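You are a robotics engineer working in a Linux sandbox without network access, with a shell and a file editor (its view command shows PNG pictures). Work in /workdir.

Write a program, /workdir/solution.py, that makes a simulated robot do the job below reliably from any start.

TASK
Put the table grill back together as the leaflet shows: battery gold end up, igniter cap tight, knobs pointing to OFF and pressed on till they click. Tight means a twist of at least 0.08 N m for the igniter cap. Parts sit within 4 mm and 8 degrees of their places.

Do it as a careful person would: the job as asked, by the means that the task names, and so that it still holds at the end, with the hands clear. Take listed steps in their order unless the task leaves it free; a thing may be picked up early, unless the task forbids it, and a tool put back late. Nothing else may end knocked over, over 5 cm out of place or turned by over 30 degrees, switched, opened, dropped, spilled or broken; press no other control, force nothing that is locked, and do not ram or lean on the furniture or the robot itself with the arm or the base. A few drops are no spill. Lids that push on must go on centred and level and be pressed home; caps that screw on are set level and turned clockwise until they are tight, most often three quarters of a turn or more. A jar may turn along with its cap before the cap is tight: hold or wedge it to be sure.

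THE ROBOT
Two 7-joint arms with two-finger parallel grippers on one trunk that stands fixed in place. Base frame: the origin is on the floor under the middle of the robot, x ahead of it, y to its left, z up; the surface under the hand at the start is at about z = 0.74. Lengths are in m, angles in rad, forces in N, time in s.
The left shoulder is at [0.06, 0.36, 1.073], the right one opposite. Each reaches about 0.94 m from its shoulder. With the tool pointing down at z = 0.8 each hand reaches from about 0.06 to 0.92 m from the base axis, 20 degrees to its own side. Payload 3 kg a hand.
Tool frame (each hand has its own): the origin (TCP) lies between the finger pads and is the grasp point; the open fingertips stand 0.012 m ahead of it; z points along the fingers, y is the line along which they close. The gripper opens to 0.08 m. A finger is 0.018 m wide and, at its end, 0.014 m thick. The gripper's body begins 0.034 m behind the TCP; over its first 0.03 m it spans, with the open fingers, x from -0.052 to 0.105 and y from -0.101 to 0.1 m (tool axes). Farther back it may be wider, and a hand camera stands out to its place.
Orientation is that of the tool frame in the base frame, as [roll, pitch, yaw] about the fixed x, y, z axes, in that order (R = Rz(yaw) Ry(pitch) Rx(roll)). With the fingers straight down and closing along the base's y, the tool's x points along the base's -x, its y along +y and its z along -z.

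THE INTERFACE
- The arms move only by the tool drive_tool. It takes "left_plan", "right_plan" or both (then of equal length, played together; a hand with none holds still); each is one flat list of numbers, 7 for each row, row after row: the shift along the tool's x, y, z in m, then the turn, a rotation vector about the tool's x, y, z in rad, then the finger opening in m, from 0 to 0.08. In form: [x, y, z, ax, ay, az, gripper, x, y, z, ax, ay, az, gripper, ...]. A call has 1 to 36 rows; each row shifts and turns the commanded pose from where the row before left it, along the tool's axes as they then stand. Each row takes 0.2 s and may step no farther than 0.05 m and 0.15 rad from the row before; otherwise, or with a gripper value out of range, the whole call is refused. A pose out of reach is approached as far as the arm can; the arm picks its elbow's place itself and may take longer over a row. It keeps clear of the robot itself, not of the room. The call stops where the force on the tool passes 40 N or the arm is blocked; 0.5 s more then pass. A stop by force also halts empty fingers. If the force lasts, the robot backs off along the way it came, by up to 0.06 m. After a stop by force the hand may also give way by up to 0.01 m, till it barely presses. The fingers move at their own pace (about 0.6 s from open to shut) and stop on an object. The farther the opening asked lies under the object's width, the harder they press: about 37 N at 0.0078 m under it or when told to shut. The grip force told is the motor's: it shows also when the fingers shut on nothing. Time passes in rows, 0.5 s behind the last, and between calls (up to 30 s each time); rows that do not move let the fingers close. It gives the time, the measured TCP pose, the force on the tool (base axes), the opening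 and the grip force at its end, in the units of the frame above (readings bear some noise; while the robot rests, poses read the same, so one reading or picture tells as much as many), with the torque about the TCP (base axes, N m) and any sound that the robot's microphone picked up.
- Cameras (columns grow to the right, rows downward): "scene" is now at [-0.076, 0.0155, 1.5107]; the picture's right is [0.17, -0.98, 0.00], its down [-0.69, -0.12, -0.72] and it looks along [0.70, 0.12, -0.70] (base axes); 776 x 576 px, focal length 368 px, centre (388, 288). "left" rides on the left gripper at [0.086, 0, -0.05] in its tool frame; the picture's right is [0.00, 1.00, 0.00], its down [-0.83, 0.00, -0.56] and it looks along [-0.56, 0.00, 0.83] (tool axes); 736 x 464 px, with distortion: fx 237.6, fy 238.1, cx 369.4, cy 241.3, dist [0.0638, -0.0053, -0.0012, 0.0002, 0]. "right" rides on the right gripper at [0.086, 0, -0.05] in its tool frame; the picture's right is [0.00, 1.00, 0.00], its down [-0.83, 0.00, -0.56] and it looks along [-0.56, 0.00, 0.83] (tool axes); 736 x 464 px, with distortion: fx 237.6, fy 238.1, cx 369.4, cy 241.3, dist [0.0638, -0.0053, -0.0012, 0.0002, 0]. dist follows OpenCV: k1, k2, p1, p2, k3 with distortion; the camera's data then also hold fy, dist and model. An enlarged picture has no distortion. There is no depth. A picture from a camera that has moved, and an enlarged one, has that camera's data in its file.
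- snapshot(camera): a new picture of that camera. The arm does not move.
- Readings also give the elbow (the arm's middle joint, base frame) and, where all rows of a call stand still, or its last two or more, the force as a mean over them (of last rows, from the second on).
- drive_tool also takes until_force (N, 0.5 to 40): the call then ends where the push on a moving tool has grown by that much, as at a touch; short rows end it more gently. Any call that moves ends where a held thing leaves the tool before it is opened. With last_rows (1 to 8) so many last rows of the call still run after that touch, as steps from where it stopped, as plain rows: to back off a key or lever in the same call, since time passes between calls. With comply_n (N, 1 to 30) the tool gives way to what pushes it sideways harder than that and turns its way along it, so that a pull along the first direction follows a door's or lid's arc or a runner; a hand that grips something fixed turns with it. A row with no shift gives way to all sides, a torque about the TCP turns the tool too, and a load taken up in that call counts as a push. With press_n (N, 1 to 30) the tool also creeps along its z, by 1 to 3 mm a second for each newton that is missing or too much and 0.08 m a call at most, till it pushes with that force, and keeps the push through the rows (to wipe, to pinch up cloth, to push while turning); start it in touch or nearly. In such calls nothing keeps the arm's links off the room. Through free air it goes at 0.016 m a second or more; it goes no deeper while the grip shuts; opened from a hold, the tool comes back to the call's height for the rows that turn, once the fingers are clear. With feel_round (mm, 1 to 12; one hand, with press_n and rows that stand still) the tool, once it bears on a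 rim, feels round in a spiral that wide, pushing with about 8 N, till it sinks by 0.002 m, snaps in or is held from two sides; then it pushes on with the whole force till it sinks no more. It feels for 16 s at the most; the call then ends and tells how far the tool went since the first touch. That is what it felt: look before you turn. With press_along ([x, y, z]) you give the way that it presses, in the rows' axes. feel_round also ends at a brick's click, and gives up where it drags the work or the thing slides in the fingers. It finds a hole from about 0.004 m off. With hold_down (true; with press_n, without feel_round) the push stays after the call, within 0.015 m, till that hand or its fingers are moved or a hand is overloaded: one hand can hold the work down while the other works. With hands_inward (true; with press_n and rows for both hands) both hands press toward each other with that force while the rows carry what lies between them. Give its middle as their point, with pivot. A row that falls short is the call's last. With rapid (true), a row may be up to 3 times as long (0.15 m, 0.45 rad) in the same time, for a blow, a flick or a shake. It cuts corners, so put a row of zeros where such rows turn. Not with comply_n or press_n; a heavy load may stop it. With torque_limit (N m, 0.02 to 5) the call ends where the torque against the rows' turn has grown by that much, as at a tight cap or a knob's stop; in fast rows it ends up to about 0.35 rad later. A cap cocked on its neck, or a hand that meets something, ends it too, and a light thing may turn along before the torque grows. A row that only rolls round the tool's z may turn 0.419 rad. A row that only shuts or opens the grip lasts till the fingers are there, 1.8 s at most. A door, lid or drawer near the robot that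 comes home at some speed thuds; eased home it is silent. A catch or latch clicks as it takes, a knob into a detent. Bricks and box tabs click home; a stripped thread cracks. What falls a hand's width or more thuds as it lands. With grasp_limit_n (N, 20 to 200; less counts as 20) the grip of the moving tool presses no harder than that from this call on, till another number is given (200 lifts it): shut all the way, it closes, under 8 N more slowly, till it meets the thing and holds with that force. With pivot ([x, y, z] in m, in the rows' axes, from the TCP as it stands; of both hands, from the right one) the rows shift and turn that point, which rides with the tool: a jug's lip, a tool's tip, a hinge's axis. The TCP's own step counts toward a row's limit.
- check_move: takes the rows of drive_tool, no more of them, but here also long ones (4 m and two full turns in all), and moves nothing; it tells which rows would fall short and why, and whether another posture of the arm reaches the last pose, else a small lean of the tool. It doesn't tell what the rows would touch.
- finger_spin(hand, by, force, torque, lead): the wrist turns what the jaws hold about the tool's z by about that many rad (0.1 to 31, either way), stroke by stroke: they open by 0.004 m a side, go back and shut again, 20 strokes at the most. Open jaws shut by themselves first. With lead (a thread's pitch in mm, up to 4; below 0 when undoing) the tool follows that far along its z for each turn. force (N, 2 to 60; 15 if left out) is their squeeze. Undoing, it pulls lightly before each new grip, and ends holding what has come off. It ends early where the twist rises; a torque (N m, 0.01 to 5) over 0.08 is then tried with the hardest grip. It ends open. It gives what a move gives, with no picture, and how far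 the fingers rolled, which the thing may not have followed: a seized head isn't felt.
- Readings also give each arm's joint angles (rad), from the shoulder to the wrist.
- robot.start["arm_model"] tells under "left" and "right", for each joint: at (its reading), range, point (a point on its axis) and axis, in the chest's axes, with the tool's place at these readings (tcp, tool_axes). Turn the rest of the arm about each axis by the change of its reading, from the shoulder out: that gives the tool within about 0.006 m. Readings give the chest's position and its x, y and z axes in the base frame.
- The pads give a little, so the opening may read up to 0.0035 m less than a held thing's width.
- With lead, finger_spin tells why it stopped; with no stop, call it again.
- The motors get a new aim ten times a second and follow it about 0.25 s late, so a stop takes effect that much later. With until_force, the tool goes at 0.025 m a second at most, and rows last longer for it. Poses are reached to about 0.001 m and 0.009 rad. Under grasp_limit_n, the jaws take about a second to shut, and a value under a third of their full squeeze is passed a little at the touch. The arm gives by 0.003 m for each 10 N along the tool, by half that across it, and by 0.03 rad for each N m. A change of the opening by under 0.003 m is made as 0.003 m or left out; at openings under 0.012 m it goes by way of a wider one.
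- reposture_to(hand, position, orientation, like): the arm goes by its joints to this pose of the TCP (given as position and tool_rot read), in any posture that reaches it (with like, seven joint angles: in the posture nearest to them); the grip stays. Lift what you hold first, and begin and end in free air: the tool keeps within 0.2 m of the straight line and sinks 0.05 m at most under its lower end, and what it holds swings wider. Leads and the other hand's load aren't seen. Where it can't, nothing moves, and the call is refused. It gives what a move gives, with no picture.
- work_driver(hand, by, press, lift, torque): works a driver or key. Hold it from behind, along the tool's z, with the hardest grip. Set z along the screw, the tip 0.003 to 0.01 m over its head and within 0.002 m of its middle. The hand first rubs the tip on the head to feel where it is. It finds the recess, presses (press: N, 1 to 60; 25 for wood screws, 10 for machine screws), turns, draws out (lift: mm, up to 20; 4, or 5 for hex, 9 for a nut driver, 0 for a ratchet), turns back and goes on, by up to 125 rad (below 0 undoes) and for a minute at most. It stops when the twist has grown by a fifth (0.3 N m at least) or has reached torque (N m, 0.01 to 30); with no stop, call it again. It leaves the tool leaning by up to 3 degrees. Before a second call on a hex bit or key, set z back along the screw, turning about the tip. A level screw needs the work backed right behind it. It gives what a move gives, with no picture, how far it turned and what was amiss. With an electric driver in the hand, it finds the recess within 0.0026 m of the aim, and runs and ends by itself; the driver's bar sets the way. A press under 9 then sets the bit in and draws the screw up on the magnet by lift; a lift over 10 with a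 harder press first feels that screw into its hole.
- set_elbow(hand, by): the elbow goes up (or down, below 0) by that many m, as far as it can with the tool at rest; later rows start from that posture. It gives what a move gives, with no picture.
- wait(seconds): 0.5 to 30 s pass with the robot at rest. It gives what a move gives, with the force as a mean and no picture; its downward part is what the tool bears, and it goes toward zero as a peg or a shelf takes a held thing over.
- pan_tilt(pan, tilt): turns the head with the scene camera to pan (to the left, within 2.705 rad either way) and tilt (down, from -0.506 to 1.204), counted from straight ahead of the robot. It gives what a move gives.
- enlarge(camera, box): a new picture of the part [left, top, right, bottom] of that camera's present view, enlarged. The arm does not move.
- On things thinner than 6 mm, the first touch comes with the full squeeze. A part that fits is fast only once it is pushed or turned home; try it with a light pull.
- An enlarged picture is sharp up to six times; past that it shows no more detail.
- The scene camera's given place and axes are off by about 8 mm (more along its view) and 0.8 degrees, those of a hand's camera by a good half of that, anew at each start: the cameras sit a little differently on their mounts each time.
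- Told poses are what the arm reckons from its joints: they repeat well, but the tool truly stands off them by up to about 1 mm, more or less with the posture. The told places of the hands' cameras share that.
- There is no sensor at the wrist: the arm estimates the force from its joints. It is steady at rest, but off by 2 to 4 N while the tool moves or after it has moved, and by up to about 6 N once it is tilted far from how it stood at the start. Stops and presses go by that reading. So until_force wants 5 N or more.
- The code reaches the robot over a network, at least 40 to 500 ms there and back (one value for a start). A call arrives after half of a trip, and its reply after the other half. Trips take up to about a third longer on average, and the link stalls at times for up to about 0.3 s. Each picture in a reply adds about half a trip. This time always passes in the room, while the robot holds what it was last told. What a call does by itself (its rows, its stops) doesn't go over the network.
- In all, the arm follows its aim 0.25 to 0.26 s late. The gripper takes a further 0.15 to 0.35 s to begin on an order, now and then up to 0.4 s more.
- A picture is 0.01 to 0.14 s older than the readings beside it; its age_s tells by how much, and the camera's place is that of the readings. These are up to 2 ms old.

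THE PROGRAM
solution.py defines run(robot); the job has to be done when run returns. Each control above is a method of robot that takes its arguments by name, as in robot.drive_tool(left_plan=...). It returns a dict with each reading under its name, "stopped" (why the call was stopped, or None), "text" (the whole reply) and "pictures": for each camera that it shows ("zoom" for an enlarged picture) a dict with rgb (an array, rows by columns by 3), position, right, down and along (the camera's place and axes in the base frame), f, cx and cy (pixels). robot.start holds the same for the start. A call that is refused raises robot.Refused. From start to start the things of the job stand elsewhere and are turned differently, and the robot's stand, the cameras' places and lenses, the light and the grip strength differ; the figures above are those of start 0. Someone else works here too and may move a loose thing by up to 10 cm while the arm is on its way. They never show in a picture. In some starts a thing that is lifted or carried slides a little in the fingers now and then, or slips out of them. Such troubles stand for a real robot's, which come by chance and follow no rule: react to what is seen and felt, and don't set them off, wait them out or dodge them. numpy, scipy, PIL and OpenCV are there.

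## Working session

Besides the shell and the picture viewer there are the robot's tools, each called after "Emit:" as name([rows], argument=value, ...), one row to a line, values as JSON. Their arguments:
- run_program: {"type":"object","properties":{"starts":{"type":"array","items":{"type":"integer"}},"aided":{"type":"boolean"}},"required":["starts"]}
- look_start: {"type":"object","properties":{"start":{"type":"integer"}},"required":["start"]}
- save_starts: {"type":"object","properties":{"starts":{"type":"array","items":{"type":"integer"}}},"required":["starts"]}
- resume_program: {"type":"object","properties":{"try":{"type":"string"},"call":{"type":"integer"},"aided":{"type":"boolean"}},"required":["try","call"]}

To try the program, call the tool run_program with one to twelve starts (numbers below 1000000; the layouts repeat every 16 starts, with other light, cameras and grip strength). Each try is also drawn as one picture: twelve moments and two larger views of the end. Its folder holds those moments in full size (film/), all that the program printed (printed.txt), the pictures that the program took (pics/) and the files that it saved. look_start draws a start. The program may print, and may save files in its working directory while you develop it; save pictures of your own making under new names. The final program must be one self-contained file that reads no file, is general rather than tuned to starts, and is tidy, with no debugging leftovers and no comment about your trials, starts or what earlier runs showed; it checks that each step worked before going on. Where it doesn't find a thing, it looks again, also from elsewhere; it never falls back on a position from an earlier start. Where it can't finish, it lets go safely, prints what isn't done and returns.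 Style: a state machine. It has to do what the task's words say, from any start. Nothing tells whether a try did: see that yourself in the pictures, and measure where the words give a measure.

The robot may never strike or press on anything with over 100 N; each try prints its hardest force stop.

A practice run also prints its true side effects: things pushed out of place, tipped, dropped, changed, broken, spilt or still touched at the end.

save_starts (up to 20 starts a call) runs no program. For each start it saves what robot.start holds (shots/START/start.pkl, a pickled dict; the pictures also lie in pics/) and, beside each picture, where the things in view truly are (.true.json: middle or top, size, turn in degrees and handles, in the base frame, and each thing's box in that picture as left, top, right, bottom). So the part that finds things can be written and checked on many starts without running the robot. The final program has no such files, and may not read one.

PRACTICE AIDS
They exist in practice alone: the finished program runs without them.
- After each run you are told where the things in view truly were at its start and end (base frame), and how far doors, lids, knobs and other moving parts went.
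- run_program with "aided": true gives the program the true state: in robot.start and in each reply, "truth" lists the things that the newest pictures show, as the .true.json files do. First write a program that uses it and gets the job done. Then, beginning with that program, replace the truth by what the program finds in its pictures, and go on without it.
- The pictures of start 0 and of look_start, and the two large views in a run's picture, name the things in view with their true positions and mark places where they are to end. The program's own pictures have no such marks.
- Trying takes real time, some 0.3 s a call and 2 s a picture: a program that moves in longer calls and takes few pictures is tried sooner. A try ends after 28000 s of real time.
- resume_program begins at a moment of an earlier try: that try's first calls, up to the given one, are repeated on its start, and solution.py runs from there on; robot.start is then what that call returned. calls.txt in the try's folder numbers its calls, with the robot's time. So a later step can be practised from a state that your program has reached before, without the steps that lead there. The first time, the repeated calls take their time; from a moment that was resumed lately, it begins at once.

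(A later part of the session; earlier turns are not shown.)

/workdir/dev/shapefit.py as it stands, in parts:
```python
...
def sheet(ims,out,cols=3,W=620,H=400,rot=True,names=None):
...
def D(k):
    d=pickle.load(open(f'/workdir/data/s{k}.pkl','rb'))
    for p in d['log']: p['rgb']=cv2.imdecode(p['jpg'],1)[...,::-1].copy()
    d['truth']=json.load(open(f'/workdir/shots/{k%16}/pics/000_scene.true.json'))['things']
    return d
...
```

```bash
cd /workdir && for f in lib.py shapefit.py t_find.py t_plan.py explib.py e6.py m_grill.py t_cal.py m_pad.py mont.py; do echo "#### $f"; cat dev/$f; done
```

```text
#### lib.py
import os; os.environ['OMP_NUM_THREADS']='1'
exec(open('/workdir/dev/shapefit.py').read())
for f in sorted(glob.glob('/workdir/src/*.py')): exec(compile(open(f).read(),f,'exec'))
import time
NAMES={'table grill':GRILL,'grease cup':CUP,'burner tube':BURNER,'briquette tray':TRAY,'cooking grate':GRATE,'ceramic briquette':BRIQUETTE}
def truths(T): return [Thing(NAMES[t['name']],frame(t['centre'][:2]+[.74],(t['yaw']+90)*DEG)) for t in T if t['name'] in NAMES]
#### shapefit.py
import sys, glob, json, os
exec(open('/workdir/src/10_geometry.py').read()); exec(open('/workdir/src/30_vision.py').read())
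np.set_printoptions(precision=3, suppress=True, linewidth=200)
def load(f,mount=np.eye(4)):
    j=json.load(open(f[:-4]+'.json')); j['rgb']=cv2.imread(f)[...,::-1].copy(); v=View(j,mount); v.name=f; return v
def overlay(v,shape,pose,blockers=(),gain=1.3,crop=True,im=None):
    t=Trace(v,shape,pose,blockers,3000); 
    if im is None: im=np.clip(v.rgb[...,::-1]*gain,0,255).astype(np.uint8).copy()
    if len(t.index)<2: return im
    t.support(pose); ok=(np.abs(t.misses(pose))<max(.4e-3,1.2/t.scale))&(t.weight>.2)
    for p,o in zip(t.pixels,ok): cv2.circle(im,(int(p[0]*16),int(p[1]*16)),18,(0,255,0) if o else (255,0,255),-1,cv2.LINE_AA,4)
    if crop:
        lo=np.maximum(t.pixels.min(0)-25,0).astype(int); hi=(t.pixels.max(0)+25).astype(int); im=im[lo[1]:hi[1],lo[0]:hi[0]]
    return im
def sheet(ims,out,cols=3,W=620,H=400,rot=True,names=None):
    a=[]
    for k,i in enumerate(ims):
        s=min(W/i.shape[1],H/i.shape[0]); i=cv2.resize(i,None,fx=s,fy=s,interpolation=cv2.INTER_AREA if s<1 else cv2.INTER_CUBIC)
        if rot: i=i[::-1,::-1]
        c=np.zeros((H,W,3),np.uint8); c[:min(H,i.shape[0]),:min(W,i.shape[1])]=i[:H,:W]; a.append(c)
        if names: cv2.putText(c,str(names[k]),(3,14),0,0.5,(0,255,255),1)
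    while len(a)%cols: a.append(np.zeros((H,W,3),np.uint8))
    cv2.imwrite(out,np.vstack([np.hstack(a[i:i+cols]) for i in range(0,len(a),cols)]))
def refine(maker,params,free,obs,reaches=(2,1.5,1,.7,.5,.5),prior=3.0,viewplay=(.4e-3,1.5e-3),objplay=(5e-3,5e-3,1e-3,0,0,.1),verbose=True):
    """obs: list of [view, object number]; poses list is obs.poses. Fits the shape's numbers, object poses and a small play per view."""
    views,nums,poses=obs['views'],obs['nums'],obs['poses']; blockers=obs.get('blockers',[()]*len(views))
    p0=np.array([params[k] for k in free],float); nP=len(free); nO=len(poses); nV=len(views)
    x=np.zeros(nP+6*nO+6*nV); sig=np.r_[np.full(nP,prior),np.tile(objplay,nO),np.tile([viewplay[0]]*3+[viewplay[1]]*3,nV)]+1e-9
    def par(x): return {**params,**dict(zip(free,p0+x[:nP]))}
    def pose(x,i):
        o=nP+6*nums[i]; v=nP+6*nO+6*i
        return poses[nums[i]]@nudge(x[o:o+6])@nudge(x[v:v+6])
    for reach in reaches:
        sh=maker(**par(x)); base=sh.points.copy(); d=[]
        for k in range(nP):
            y=x.copy(); y[k]+=.01; c=sh.corners; sh.corners=np.vstack([s.corners for s in maker(**par(y)).solids]); d.append((sh.samples()[0]-base)/.01); sh.corners=c
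        x0=x.copy(); tr=[Trace(v,sh,pose(x,i),blockers[i],2500) for i,v in enumerate(views)]
        for i,t in enumerate(tr):
            if len(t.index)>5: t.match(pose(x,i),reach*1e-3)
        for it in range(4):
            A=np.diag(1/sig**2); b=x/sig**2
            for i,t in enumerate(tr):
                if len(t.index)<=5: continue
                def res(y):
                    t.points=base[t.index]+sum((y[k]-x0[k])*d[k][t.index] for k in range(nP)); return t.misses(pose(y,i))
                cols=list(range(nP))+list(range(nP+6*nums[i],nP+6*nums[i]+6))+list(range(nP+6*nO+6*i,nP+6*nO+6*i+6))
                r=res(x); J=[]
                for c in cols:
                    y=x.copy(); e=.01 if c<nP else 1e-5; y[c]+=e; J.append((res(y)-r)/e)
                J=np.array(J); bl=max(reach*1e-3/4,.6/t.scale); w=t.weight/(1+(r/bl)**2)/(2*bl)**2
                A[np.ix_(cols,cols)]+=(J*w)@J.T; b[cols]+=(J*w)@r
            x=x-np.linalg.solve(A,b)
    sd=np.sqrt(np.diag(np.linalg.inv(A))); out=par(x); sh=maker(**out)
    if verbose: print(', '.join(f'{k}={out[k]:.2f}(±{sd[i]:.2f})' for i,k in enumerate(free)))
    ps=[pose(x,i) for i in range(nV)]
    obs['poses']=[poses[k]@nudge(x[nP+6*k:nP+6*k+6]) for k in range(nO)]
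    return out,sh,ps
import pickle
def D(k):
    d=pickle.load(open(f'/workdir/data/s{k}.pkl','rb'))
    for p in d['log']: p['rgb']=cv2.imdecode(p['jpg'],1)[...,::-1].copy()
    d['truth']=json.load(open(f'/workdir/shots/{k%16}/pics/000_scene.true.json'))['things']
    return d
def toolof(p):
    T=np.eye(4); T[:3,3]=p['tool'][0]; T[:3,:3]=p['tool'][1]; return T
#### t_find.py
exec(open('/workdir/dev/lib.py').read())
SM=pickle.load(open('data/smounts.pkl','rb')); ims=[]
for k in map(int,sys.argv[1:]):
    d=D(k); TT=truths(d['truth']); t0=time.time(); LOG.clear()
    w=View(d['log'][0]); c=Chart(w,1); out=c.table_outline(); g=spot(c,[GRILL],[],out,(.02,.015,.02))
    print(k,'grill',[(x.log,((x.pose-TT[0].pose)[:3,3]*1000).round()) for x in g],LOG,round(time.time()-t0,1),out.min(0),out.max(0)); LOG.clear()
    w=View(d['log'][0],SM[k]); c=Chart(w,1); out=c.table_outline(); known=[TT[0]]; c.cover(GRILL_SHAPE,TT[0].pose); l=spot(c,[LEAFLET],known,out,(.02,.02,0)); print('  leaflet',[x.log for x in l],LOG); LOG.clear(); known+=l
    wanted=[CUP,HOLDER,BATTERY,CAP]+[BURNER,TRAY,GRATE,KNOB]*2+[BRIQUETTE]*8
    for p in d['log'][1:5]:
        c=Chart(View(p,SM[k]))
        for t in known: c.cover(t.kind.shape,t.pose)
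        for t in spot(c,wanted,known,out): known.append(t); wanted.remove(t.kind)
    s=''
    for t in known[1:]:
        e=min([(np.linalg.norm((t.pose-u.pose)[:2,3])*1000,min(apart(p,u.pose)[1] for p in t.kind.likes(t.pose))/DEG) for u in TT if u.kind is t.kind],default=(0,0))
        s+=f' {t.kind.name[:5]} {t.log[2]}/{t.log[3]}'+(f'({e[0]:.0f},{e[1]:.0f})' if e[0]>2.5 or e[1]>2.5 else '')
    print(s); print('  missing',[w.name for w in wanted],'rejected',len(LOG),[l for l in LOG if .95<l[2]+l[3]<1.3],round(time.time()-t0,1))
    pickle.dump((out,[(t.kind.name,t.pose) for t in known]),open(f'data/w{k}.pkl','wb')); im=None
    for t in known: im=overlay(w,t.kind.shape,t.pose,crop=False,im=im,gain=1.)
    cv2.polylines(im,[np.int32(w.project(np.c_[out,np.full(len(out),.74)]))],True,(0,255,255)); ims.append(im[100:460,100:])
sheet(ims,'pics/t.png',2,900,480,rot=False)
#### t_plan.py
exec(open('/workdir/dev/lib.py').read())
K={k.name:k for k in(GRILL,LEAFLET,HOLDER,CUP,BURNER,TRAY,BRIQUETTE,GRATE,BATTERY,CAP,KNOB)}
def show(m):
    def d(st):
        T=st.pose@m.grip.pose; h,r,l=Rotation.from_matrix(T[:3,:3]@FINGERS_DOWN).as_euler('ZXY',degrees=True); return f'({T[0,3]:.2f},{T[1,3]:.2f} h{h:.0f} c{st.cost:.1f})'
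    h,r,l=Rotation.from_matrix(m.grip.pose[:3,:3]@FINGERS_DOWN).as_euler('ZXY',degrees=True)
    return f"{m.thing.kind.name[:5]} {m.hand[0]} w{m.grip.width*1e3:.0f} l{-l:.0f} r{r:.0f} {d(m.pick)}->{d(m.place)} up{m.place.rise*1e3:.0f} {'' if m.seat else 'RELAY'}"
for k in map(int,sys.argv[1:]):
    out,W=pickle.load(open(f'data/w{k}.pkl','rb')); things=[Thing(K[n],p) for n,p in W]; G=things[0]; seats=leaflet_seats(); t0=time.time(); print('== start',k,G.pose[:2,3])
    def goal(s): return (s.within.thing if s.within else G).pose@s.pose
    for it in range(45):
        todo=[s for s in seats if not s.thing]
        if not todo: break
        kind=todo[0].kind; rel=Relief(things); P={s:stands(rel,kind,goal(s),True) for s in todo if s.kind is kind}
        seat=max(P,key=lambda s:min([v.cost+g.cost for (h,g),v in P[s].items()],default=99))
        loose=[t for t in things if t.kind is kind and not any(s.thing is t for s in seats)]
        R={t:Relief([u for u in things if u is not t and not(kind is BATTERY and u.kind is HOLDER)]) for t in loose}; PK={t:stands(R[t],kind,t.pose) for t in loose}
        ms=[m for t in loose if (m:=direct_move(t,seat,PK[t],P[seat]))]; m=min(ms,key=lambda m:m.cost,default=None)
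        if not m:
            t=min(loose,key=lambda t:min([v.cost+g.cost for (h,g),v in PK[t].items()],default=99)); t1=time.time(); m,c=relay_move(R[t],out,t,PK[t],P[seat])
            if not m: print('  NO MOVE',kind.name,'picks',len(PK[t]),'places',len(P[seat])); seat.thing=t; t.pose=goal(seat); continue
            print('  ',show(m),round(c,1),round(time.time()-t1,1),'s')
        elif m.cost>3.5 or kind in(CUP,BURNER): print('  ',show(m))
        m.thing.pose=goal(seat) if m.seat else m.place.pose
        if m.seat: seat.thing=m.thing
    print('  time',round(time.time()-t0))
#### explib.py
import numpy as np, cv2, math, os, pickle, time
from scipy.spatial.transform import Rotation as Rot
np.set_printoptions(precision=4, suppress=True, linewidth=200)
def down(yaw=0.0, pitch=0.0, roll=0.0):
    """fingers down; yaw about base z; pitch>0 leans fingertips back toward the robot (camera looks more straight down)"""
    R0=np.diag([-1.,1.,-1.])
    return Rot.from_euler('z',yaw).as_matrix()@Rot.from_euler('y',pitch).as_matrix()@Rot.from_euler('x',roll).as_matrix()@R0
class X:
    def __init__(s,robot):
        s.r=robot; s.last=robot.start; s.g={h:min(0.08,robot.start[h+'_gripper_width']) for h in('left','right')}
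    def pose(s,h):
        return np.array(s.last[h+'_position']), Rot.from_euler('xyz',s.last[h+'_tool_rot']).as_matrix()
    def call(s,name,**k):
        r=getattr(s.r,name)(**k)
        if 'left_position' in r: s.last=r
        return r
    def rows(s,p,R,p1,R1,g,step=0.04,turn=0.14):
        rv=Rot.from_matrix(R.T@R1).as_rotvec()
        n=max(1,math.ceil(np.linalg.norm(p1-p)/step),math.ceil(np.linalg.norm(rv)/turn))
        out=[]
        for i in range(n):
            Ri=R@Rot.from_rotvec(rv*i/n).as_matrix()
            out+=list(Ri.T@(p1-p)/n)+list(rv/n)+[g]
        return [float(v) for v in out]
    def go(s,h,p1,R1=None,g=None,step=0.04,show=False,**k):
        p,R=s.pose(h)
        if R1 is None: R1=R
        if g is not None: s.g[h]=g
        rows=s.rows(p,R,np.array(p1,float),R1,s.g[h],step)
        while rows:
            r=s.call('drive_tool',**{h+'_plan':rows[:252]},**k); rows=rows[252:]
            if r['stopped']: break
        p,R=s.pose(h)
        if r['stopped'] or np.abs(p-p1).max()>0.003: print('go',h,np.array(p1),'err',(p-p1)*1000,Rot.from_matrix(R@R1.T).as_rotvec()*1000,'F',r[h+'_force'],'w',r[h+'_gripper_width'],r['stopped'],list(r.get('pictures',{})))
        if show: print(r['text'])
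        return r
    def zoom(s,h,P,half=60):
        """enlarge round a base point"""
        if h=='scene':
            c=s.r.start['pictures']['scene']; W,H=776,576
            d=np.array(P)-c['position']; u=c['cx']+c['f']*(d@c['right'])/(d@c['along']); v=c['cy']+c['f']*(d@c['down'])/(d@c['along'])
        else:
            p,R=s.pose(h); W,H=736,464
            d=R.T@(np.array(P)-p)-[0.086,0,-0.05]
            x=d@[0,1,0];y=d@[-.8265,0,-.563];z=d@[-.563,0,.8265]
            x/=z;y/=z;r2=x*x+y*y;k=1+.0638*r2-.0053*r2*r2
            u=369.4+237.6*x*k; v=241.3+238.1*y*k
        hv=half*H/W
        u=min(max(u,half),W-half); v=min(max(v,hv),H-hv)
        r=s.r.enlarge(camera=h,box=[int(u-half),int(v-hv),int(u+half),int(v+hv)])
        return r
#### e6.py
def run(robot):
    import json
    x=X(robot)
    T=[t for t in (robot.start['truth']['things'] if isinstance(robot.start['truth'],dict) else robot.start['truth']) if t['name']=='table grill'][0]
    G=np.array(T['centre'][:2]+[0.74]); Rg=Rot.from_euler('z',math.radians(T['yaw']+90)).as_matrix()
    def g(a,b,c): return G+np.array([a,b,c])
    log=[]
    def keep(tag,h,r):
        p=r['pictures']['zoom']; d={k:np.array(v).tolist() for k,v in p.items() if k!='rgb'}
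        d.update(tag=tag,hand=h,jpg=cv2.imencode('.jpg',np.array(p['rgb'])[...,::-1],[cv2.IMWRITE_JPEG_QUALITY,98,cv2.IMWRITE_JPEG_SAMPLING_FACTOR,cv2.IMWRITE_JPEG_SAMPLING_FACTOR_444])[1])
        if h!='scene': d.update(tool=x.pose(h),w=x.last[h+'_gripper_width'])
        log.append(d)
    x.go('left',[0.45,0.52,1.15],down()); x.go('right',[0.45,-0.52,1.15],down())
    c=robot.start['pictures']['scene']
    def boxof(P):
        d=np.array(P)-c['position']; u=c['cx']+c['f']*(d@c['right'])/(d@c['along']); v=c['cy']+c['f']*(d@c['down'])/(d@c['along'])
        return [int(max(0,u.min())),int(max(0,v.min())),int(min(776,u.max())),int(min(576,v.max()))]
    keep('wide','scene',robot.enlarge(camera='scene',box=boxof([[a,b,z] for a,z in((0.5,0.74),(1.15,1.05)) for b in(-0.6,0.85)])))
    for y in (-0.34,-0.03,0.28,0.59):
        keep('tile','scene',robot.enlarge(camera='scene',box=boxof([[0.5,y,0.74],[1.02,y,0.78],[0.75,y-0.24,0.74],[0.75,y+0.24,0.74]])))
    def shot(tag,h,box=[0,0,736,464]):
        x.call('wait',seconds=0.5); keep(tag,h,robot.enlarge(camera=h,box=box))
    for h,s in (('left',1),('right',-1)):
        sh=np.array([0.06,0.36*s,0]); p=g(-0.07,0.0,0.18); d=(p-sh)[:2]; n=np.linalg.norm(d); p[:2]=sh[:2]+d*min(1,0.76/n)
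        for yaw,pitch in [(0.7,0),(-0.2,-0.35),(-0.2,0),(-1.3,0),(-2.7,0)]:
            x.go(h,p,down(yaw*s,pitch)); shot('grill',h)
            if (yaw,pitch)==(-0.2,0): shot('fingers',h,[190,250,550,464])
        if h=='right' and abs(G[0]-0.749)+abs(G[1]-0.182)<0.003:
            for tag,P in (('knob',[0.646,-0.2035,0.755]),('cap',[0.669,-0.286,0.755])):
                for yaw,pitch in [(2.2,0),(1.0,0.4),(0,0),(-1,0),(-0.7,-0.3)]:
                    x.go(h,np.array(P)+[0,0,0.08],down(yaw,pitch)); x.call('wait',seconds=0.5); keep(tag,h,x.zoom(h,P,75))
        x.go(h,[0.6,0.4*s,1.0],down(),g=0.02); shot('fingers',h,[260,290,480,430])
    pickle.dump(dict(log=log,start={k:v for k,v in robot.start.items() if k!='pictures'},cams={k:{a:b for a,b in v.items() if a!='rgb'} for k,v in robot.start['pictures'].items()}),open('shots.pkl','wb'))
    print([(d['tag'],cv2.imdecode(d['jpg'],1).shape[:2],round(d['f']),d['cx'],d['cy']) for d in log[:9]])
#### m_grill.py
exec(open('/workdir/dev/shapefit.py').read()); exec(open('/workdir/src/20_shapes.py').read())
def toolof(p):
    T=np.eye(4); T[:3,3]=p['tool'][0]; T[:3,:3]=p['tool'][1]; return T
P=dict(xf=-121.4,xw=-45.8,xb=122,hw=115.9,pw=115.9,pan=59.8,t=4.05,cut=1.8,fL=47.8,fW=20.8,fz=33.3,nr=11.1,ni=8.9,nz=71.8,sx=-85.7,sy=75.9,dr=8.2,dz=61,sr=3.2,sz=69.8,st=71.8,tx=-67.7,tb=-62.9,px=10,lw=17.9,lb=82.3,lz=87.7,lc=93.9,gi=30.7,go=82.5,gt=4.1,gz=62.9,tz=54.9,nf=10.7,nb=5.7)
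def grill(xf,xw,xb,hw,pw,pan,t,cut,fL,fW,fz,nr,ni,nz,sx,sy,dr,dz,sr,sz,st,tx,tb,px,lw,lb,lz,lc,gi,go,gt,gz,tz,nf,nb):
    c=(xw+xb)/2; m=(gi+go)/2
    solids = [box(xf, xw, -pw, pw, 10, pan, traced="top"), box(xw, xb, -hw, hw, 10, 29, traced="none"), box(c-fL, c+fL, -fW, fW, 29, fz, traced="top"),
              post([(nr, pan+.2), (nr, nz)], BLACK, x=sx), post([(ni, nz), (ni, nz+.2)], BLACK, "top", x=sx)]
    for side in (1, -1):
        y = side * sy
        solids += [chamfered(xw, xb, side * hw, side * (hw-t), 29, 97, dy=cut, traced="top"), post([(dr, pan), (dr, dz)], BLACK, "top", sx, y),
                   post([(sr, dz), (sr, sz), (2.05, st)], GOLD, "outline", sx, y, 16), Solid([[[tx, y, z], [tb, y - 2.6, z], [tb, y + 2.6, z]] for z in (pan, pan+.3)], RED, "top")]
    for outer, wall, edge, notch in ((xw, xw+t, xw+t+px, nf), (xb, xb-t, xb-t-px, nb)):
        solids += [chamfered(outer, wall, -hw, hw, 29, 97, dx=cut, traced="top"), box(wall, edge, -lw, lw, lb, lz), box(wall, edge, -1.4, 1.4, lz, 96, traced="none")]
        for side in (1, -1):
            solids += [box(wall, edge, side * lc, side * (hw-t), lb, lz)]
            solids += [chamfered(wall, edge, side * y0, side * y1, 29, top, dy=2) for y0, y1, top in ((gi-gt, gi, gz), (go+gt, go, gz), (gi, m - notch, tz), (go, m + notch, tz))]
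    return Shape(solids, 2.0)
def calibrate(Ps,G,sh):
    M=np.eye(4); pads=[]; cg=[]; sup=[]
    for p in Ps:
        T=toolof(p); H=hand_shape(80); v=View(p,M)
        a,s=fit(v,H,T,[.018,.018,.018,0,0,0] if not pads else [.002,.002,.002,0,0,0],[0,0,0,.015,.015,.015],pivot=T); pads.append((inv(T)@v.told,(inv(v.pose)@a)[:,3]))
        if len(pads)==1: v.pose=shifted(v.pose,*(T-a)[:3,3]); M=inv(v.told)@v.pose
        a,s2=fit(v,sh,G,[.008,.008,.004,0,0,.03],[0,0,0,.02,.02,0],[(H,T)]); cg.append((v.told,inv(v.pose)@a)); sup+=[round(s,2),round(s2,2)]
        c=frame([0,0,.07])
        def res(x): return np.concatenate([twist_of(inv(G@nudge(np.r_[x[6:9],0,0,x[9]])@c)@t@nudge(x[:6])@g@c)/([.5e-3]*3+[2e-3]*3) for t,g in cg]+[(t@nudge(x[:6])@q)[:3]/.4e-3 for t,q in pads])
        r=least_squares(res,np.r_[twist_of(M),0,0,0,0],loss='soft_l1'); M=nudge(r.x[:6]); G=G@nudge(np.r_[r.x[6:9],0,0,r.x[9]])
    return M,G,sup,r.fun
if __name__=='__main__':
  data={k:D(k) for k in range(8)}; sh=grill(**P)
  for it in range(3):
    views=[];nums=[];poses=[];bl=[];R=[]; out={}
    for k in range(8):
        d=data[k]; t=d['truth'][0]; G0=frame(t['centre'][:2]+[.74],(t['yaw']+90)*DEG)
        for h in('left','right'):
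            Ps=[p for p in d['log'] if p['hand']==h and p['tag']=='grill']
            M,G,sup,f=calibrate(Ps,G0,sh); R.append(f[:30].reshape(-1,6)*([.5]*3+[2]*3)); out[k,h]=(M,G)
            if it==2:
                M3,G3,_,_=calibrate([Ps[i] for i in(0,2,3)],G0,sh)
                print(k,h,np.round((G[:3,3]-G0[:3,3])*1000,1),round(yaw_of(G)/DEG,2),min(sup[::2]),min(sup[1::2]),'3 views:',np.round(twist_of(inv(M)@M3)*1000,1),np.round((G3-G)[:3,3]*1000,1))
            for p in Ps: views.append(View(p,M)); nums.append(len(poses)); bl.append([(hand_shape(80),toolof(p))])
            poses.append(G)
    print(np.round(np.mean(R[::2],0),1),np.round(np.sqrt(np.mean(np.square(R),(0,1))),2))
    if it<2: P,sh,ps=refine(grill,P,[k for k in P if k not in('xb','t','hw')],dict(views=views,nums=nums,poses=poses,blockers=bl),reaches=(1,.7,.5),viewplay=(.2e-3,.4e-3),objplay=(2e-3,2e-3,1e-3,0,0,.01),prior=1.)
  pickle.dump(out,open('data/mounts.pkl','wb'))
#### t_cal.py
exec(open('/workdir/dev/shapefit.py').read()); exec(open('/workdir/src/20_shapes.py').read())
import time
def toolof(p):
    T=np.eye(4); T[:3,3]=p['tool'][0]; T[:3,:3]=p['tool'][1]; return T
out={}
for k in range(8):
    d=D(k); t=d['truth'][0]; G0=frame(t['centre'][:2]+[.74],(t['yaw']+90)*DEG)
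    for h in('left','right'):
        P=[p for p in d['log'] if p['hand']==h and p['tag']=='grill']; M=np.eye(4); G=G0
        for it in range(2):
            V=[View(p,M) for p in P]
            r=[fit(v,GRILL_SHAPE,G,[.01,.01,.008,0,0,.03] if it==0 else [.003,.003,.002,0,0,.01],[0,0,0,.02,.02,0],hand_parts(toolof(p),p['w'])) for v,p in zip(V,P)]
            cg=[inv(v.pose)@a[0] for v,a in zip(V,r)]
            def res(x): return np.concatenate([twist_of(inv(G@nudge(np.r_[x[6:9],0,0,x[9]])@frame([0.0,0,.07]))@v.told@nudge(x[:6])@c@frame([0.0,0,.07]))/([.5e-3]*3+[2e-3]*3) for v,c in zip(V,cg)])
            s=least_squares(res,np.r_[twist_of(M),0,0,0,0],loss='soft_l1'); M=nudge(s.x[:6]); G=G@nudge(np.r_[s.x[6:9],0,0,s.x[9]])
        print(k,h,np.round(s.x[:6]*1000,1),np.round((G[:3,3]-G0[:3,3])*1000,1),round(yaw_of(G)/DEG,2),[round(a[1],2) for a in r],np.round(np.sqrt(np.mean(s.fun.reshape(-1,6)**2,0))*([.5]*3+[2]*3),1))
        out[k,h]=(M,G)
pickle.dump(out,open('data/mounts.pkl','wb'))
#### m_pad.py
exec(open('/workdir/dev/shapefit.py').read()); exec(open('/workdir/src/20_shapes.py').read())
def toolof(p):
    T=np.eye(4); T[:3,3]=p['tool'][0]; T[:3,:3]=p['tool'][1]; return T
MO=pickle.load(open('data/mounts.pkl','rb'))
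def pads(w,px,pb,pi,pj,po,pt,z0,z1):
    s=[]
    for k in(1,-1):
        def ring(y0,y1,z): return oblong(px+pb,y1-y0,z,(px-pb)/2,k*(w+y0+y1)/2)
        s+=[Solid([ring(pi,po,z0),ring(pj,pt,z1)],BLACK),Solid([ring(8.2,15,z0+.3),ring(17,26,-23)],traced='none')]
    return Shape(s,.5)
views=[];ws=[]
for k in range(8):
    d=D(k)
    for p in d['log']:
        if p['tag']=='fingers' and (k,p['hand']) not in((3,'right'),(4,'left')):
            v=View(p,MO[k,p['hand']][0]); v.pose=inv(toolof(p))@v.pose; views.append(v); ws.append(p['w']); v.gz=MO[k,p['hand']][1][2,3]-.74
P=dict(px=8.75,pb=8.75,pi=.1,pj=.2,po=9.4,pt=9.4,z0=-5.0,z1=10.6)
print(ws)
for w in (80,20):
    V=[v for v,u in zip(views,ws) if abs(u*1000-w)<5]
    obs=dict(views=V,nums=[0]*len(V),poses=[np.eye(4)])
    Q,sh,ps=refine(pads,{**P,'w':w},list(P),obs,reaches=(2,1.5,1,.7,.5,.4,.4),viewplay=(.8e-3,.1e-3),objplay=(0,0,0,0,0,0))
    print(np.round(np.array([[*p[:3,3],v.gz] for p,v in zip(ps,V)]).T*1000,1)); print([round(Trace(v,sh,p).support(p),2) for v,p in zip(V,ps)])
sheet([overlay(V[i],sh,ps[i],gain=1.7) for i in range(6)],'pics/t.png',3,500,300)
#### mont.py
import sys,cv2,numpy as np,glob
# usage: mont.py out cols scale [rot] files...
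out=sys.argv[1]; cols=int(sys.argv[2]); sc=float(sys.argv[3]); fs=sys.argv[4:]
rot=False
if fs[0]=='rot': rot=True; fs=fs[1:]
W,H=int(736*sc),int(464*sc)
a=[]
for f in fs:
    i=cv2.imread(f)
    s=min(W/i.shape[1],H/i.shape[0]); i=cv2.resize(i,None,fx=s,fy=s,interpolation=cv2.INTER_AREA)
    if rot: i=np.ascontiguousarray(i[::-1,::-1])
    c=np.zeros((H,W,3),np.uint8); c[:min(H,i.shape[0]),:min(W,i.shape[1])]=i[:H,:W]
    cv2.putText(c,f.split('/')[-1][:-4],(3,14),0,0.5,(0,255,255),1); a.append(c)
while len(a)%cols: a.append(np.zeros((H,W,3),np.uint8))
cv2.imwrite(out,np.vstack([np.hstack(a[i:i+cols]) for i in range(0,len(a),cols)]))
```

View /workdir/start0/pics/000_scene.png

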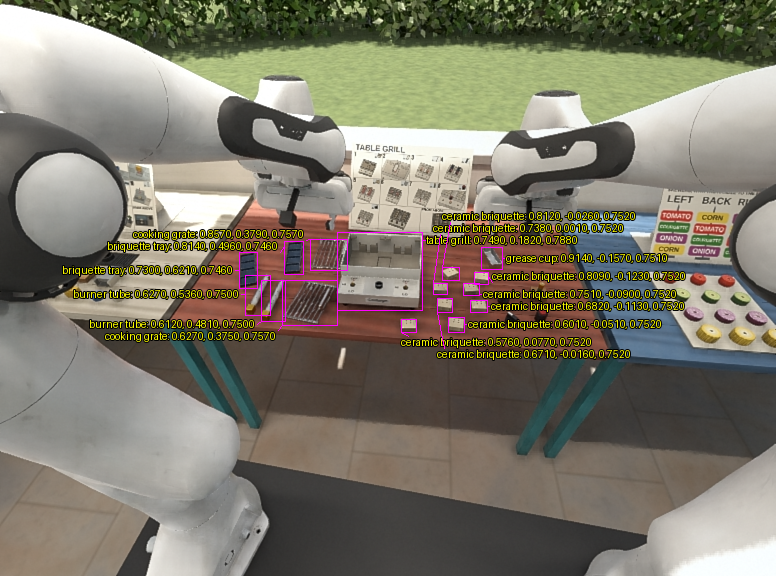

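```bash
cd /workdir && cat > /tmp/a.py <<'E'
exec(open('/workdir/dev/lib.py').read())
d=D(0)
P=[p for p in d['log'] if p['tag']=='grill']
ims=[P[2]['rgb'][...,::-1][60:400,180:600],P[3]['rgb'][...,::-1][40:400,100:600]]
sheet(ims,'pics/t.png',2,800,640)
sheet([p['rgb'][...,::-1] for p in d['log'][1:5]],'pics/t2.png',2,776,576,rot=False)
E
python3 /tmp/a.py; ls runs/00[2-7]*/ runs/002_start0/* | head -60; ls pics
```

```text
runs/002_start0/calls.txt
runs/002_start0/film.png
runs/002_start0/printed.txt
runs/002_start0/solution.py

runs/002_start0/:
calls.txt
film.png
pics
printed.txt
solution.py

runs/002_start0/pics:
001_zoom.png
002_zoom.png
003_zoom.png
004_zoom.png

runs/003_start0/:
calls.txt
film.png
pics
printed.txt
solution.py

runs/004_start0/:
calls.txt
film.png
printed.txt
solution.py

runs/005_start0/:
calls.txt
film.png
printed.txt
solution.py

runs/006_start0/:
calls.txt
film.png
printed.txt
solution.py

runs/007_start0/:
calls.txt
film.png
printed.txt
shots.pkl
solution.py
all0.png
all1.png
t.png
t2.png
```

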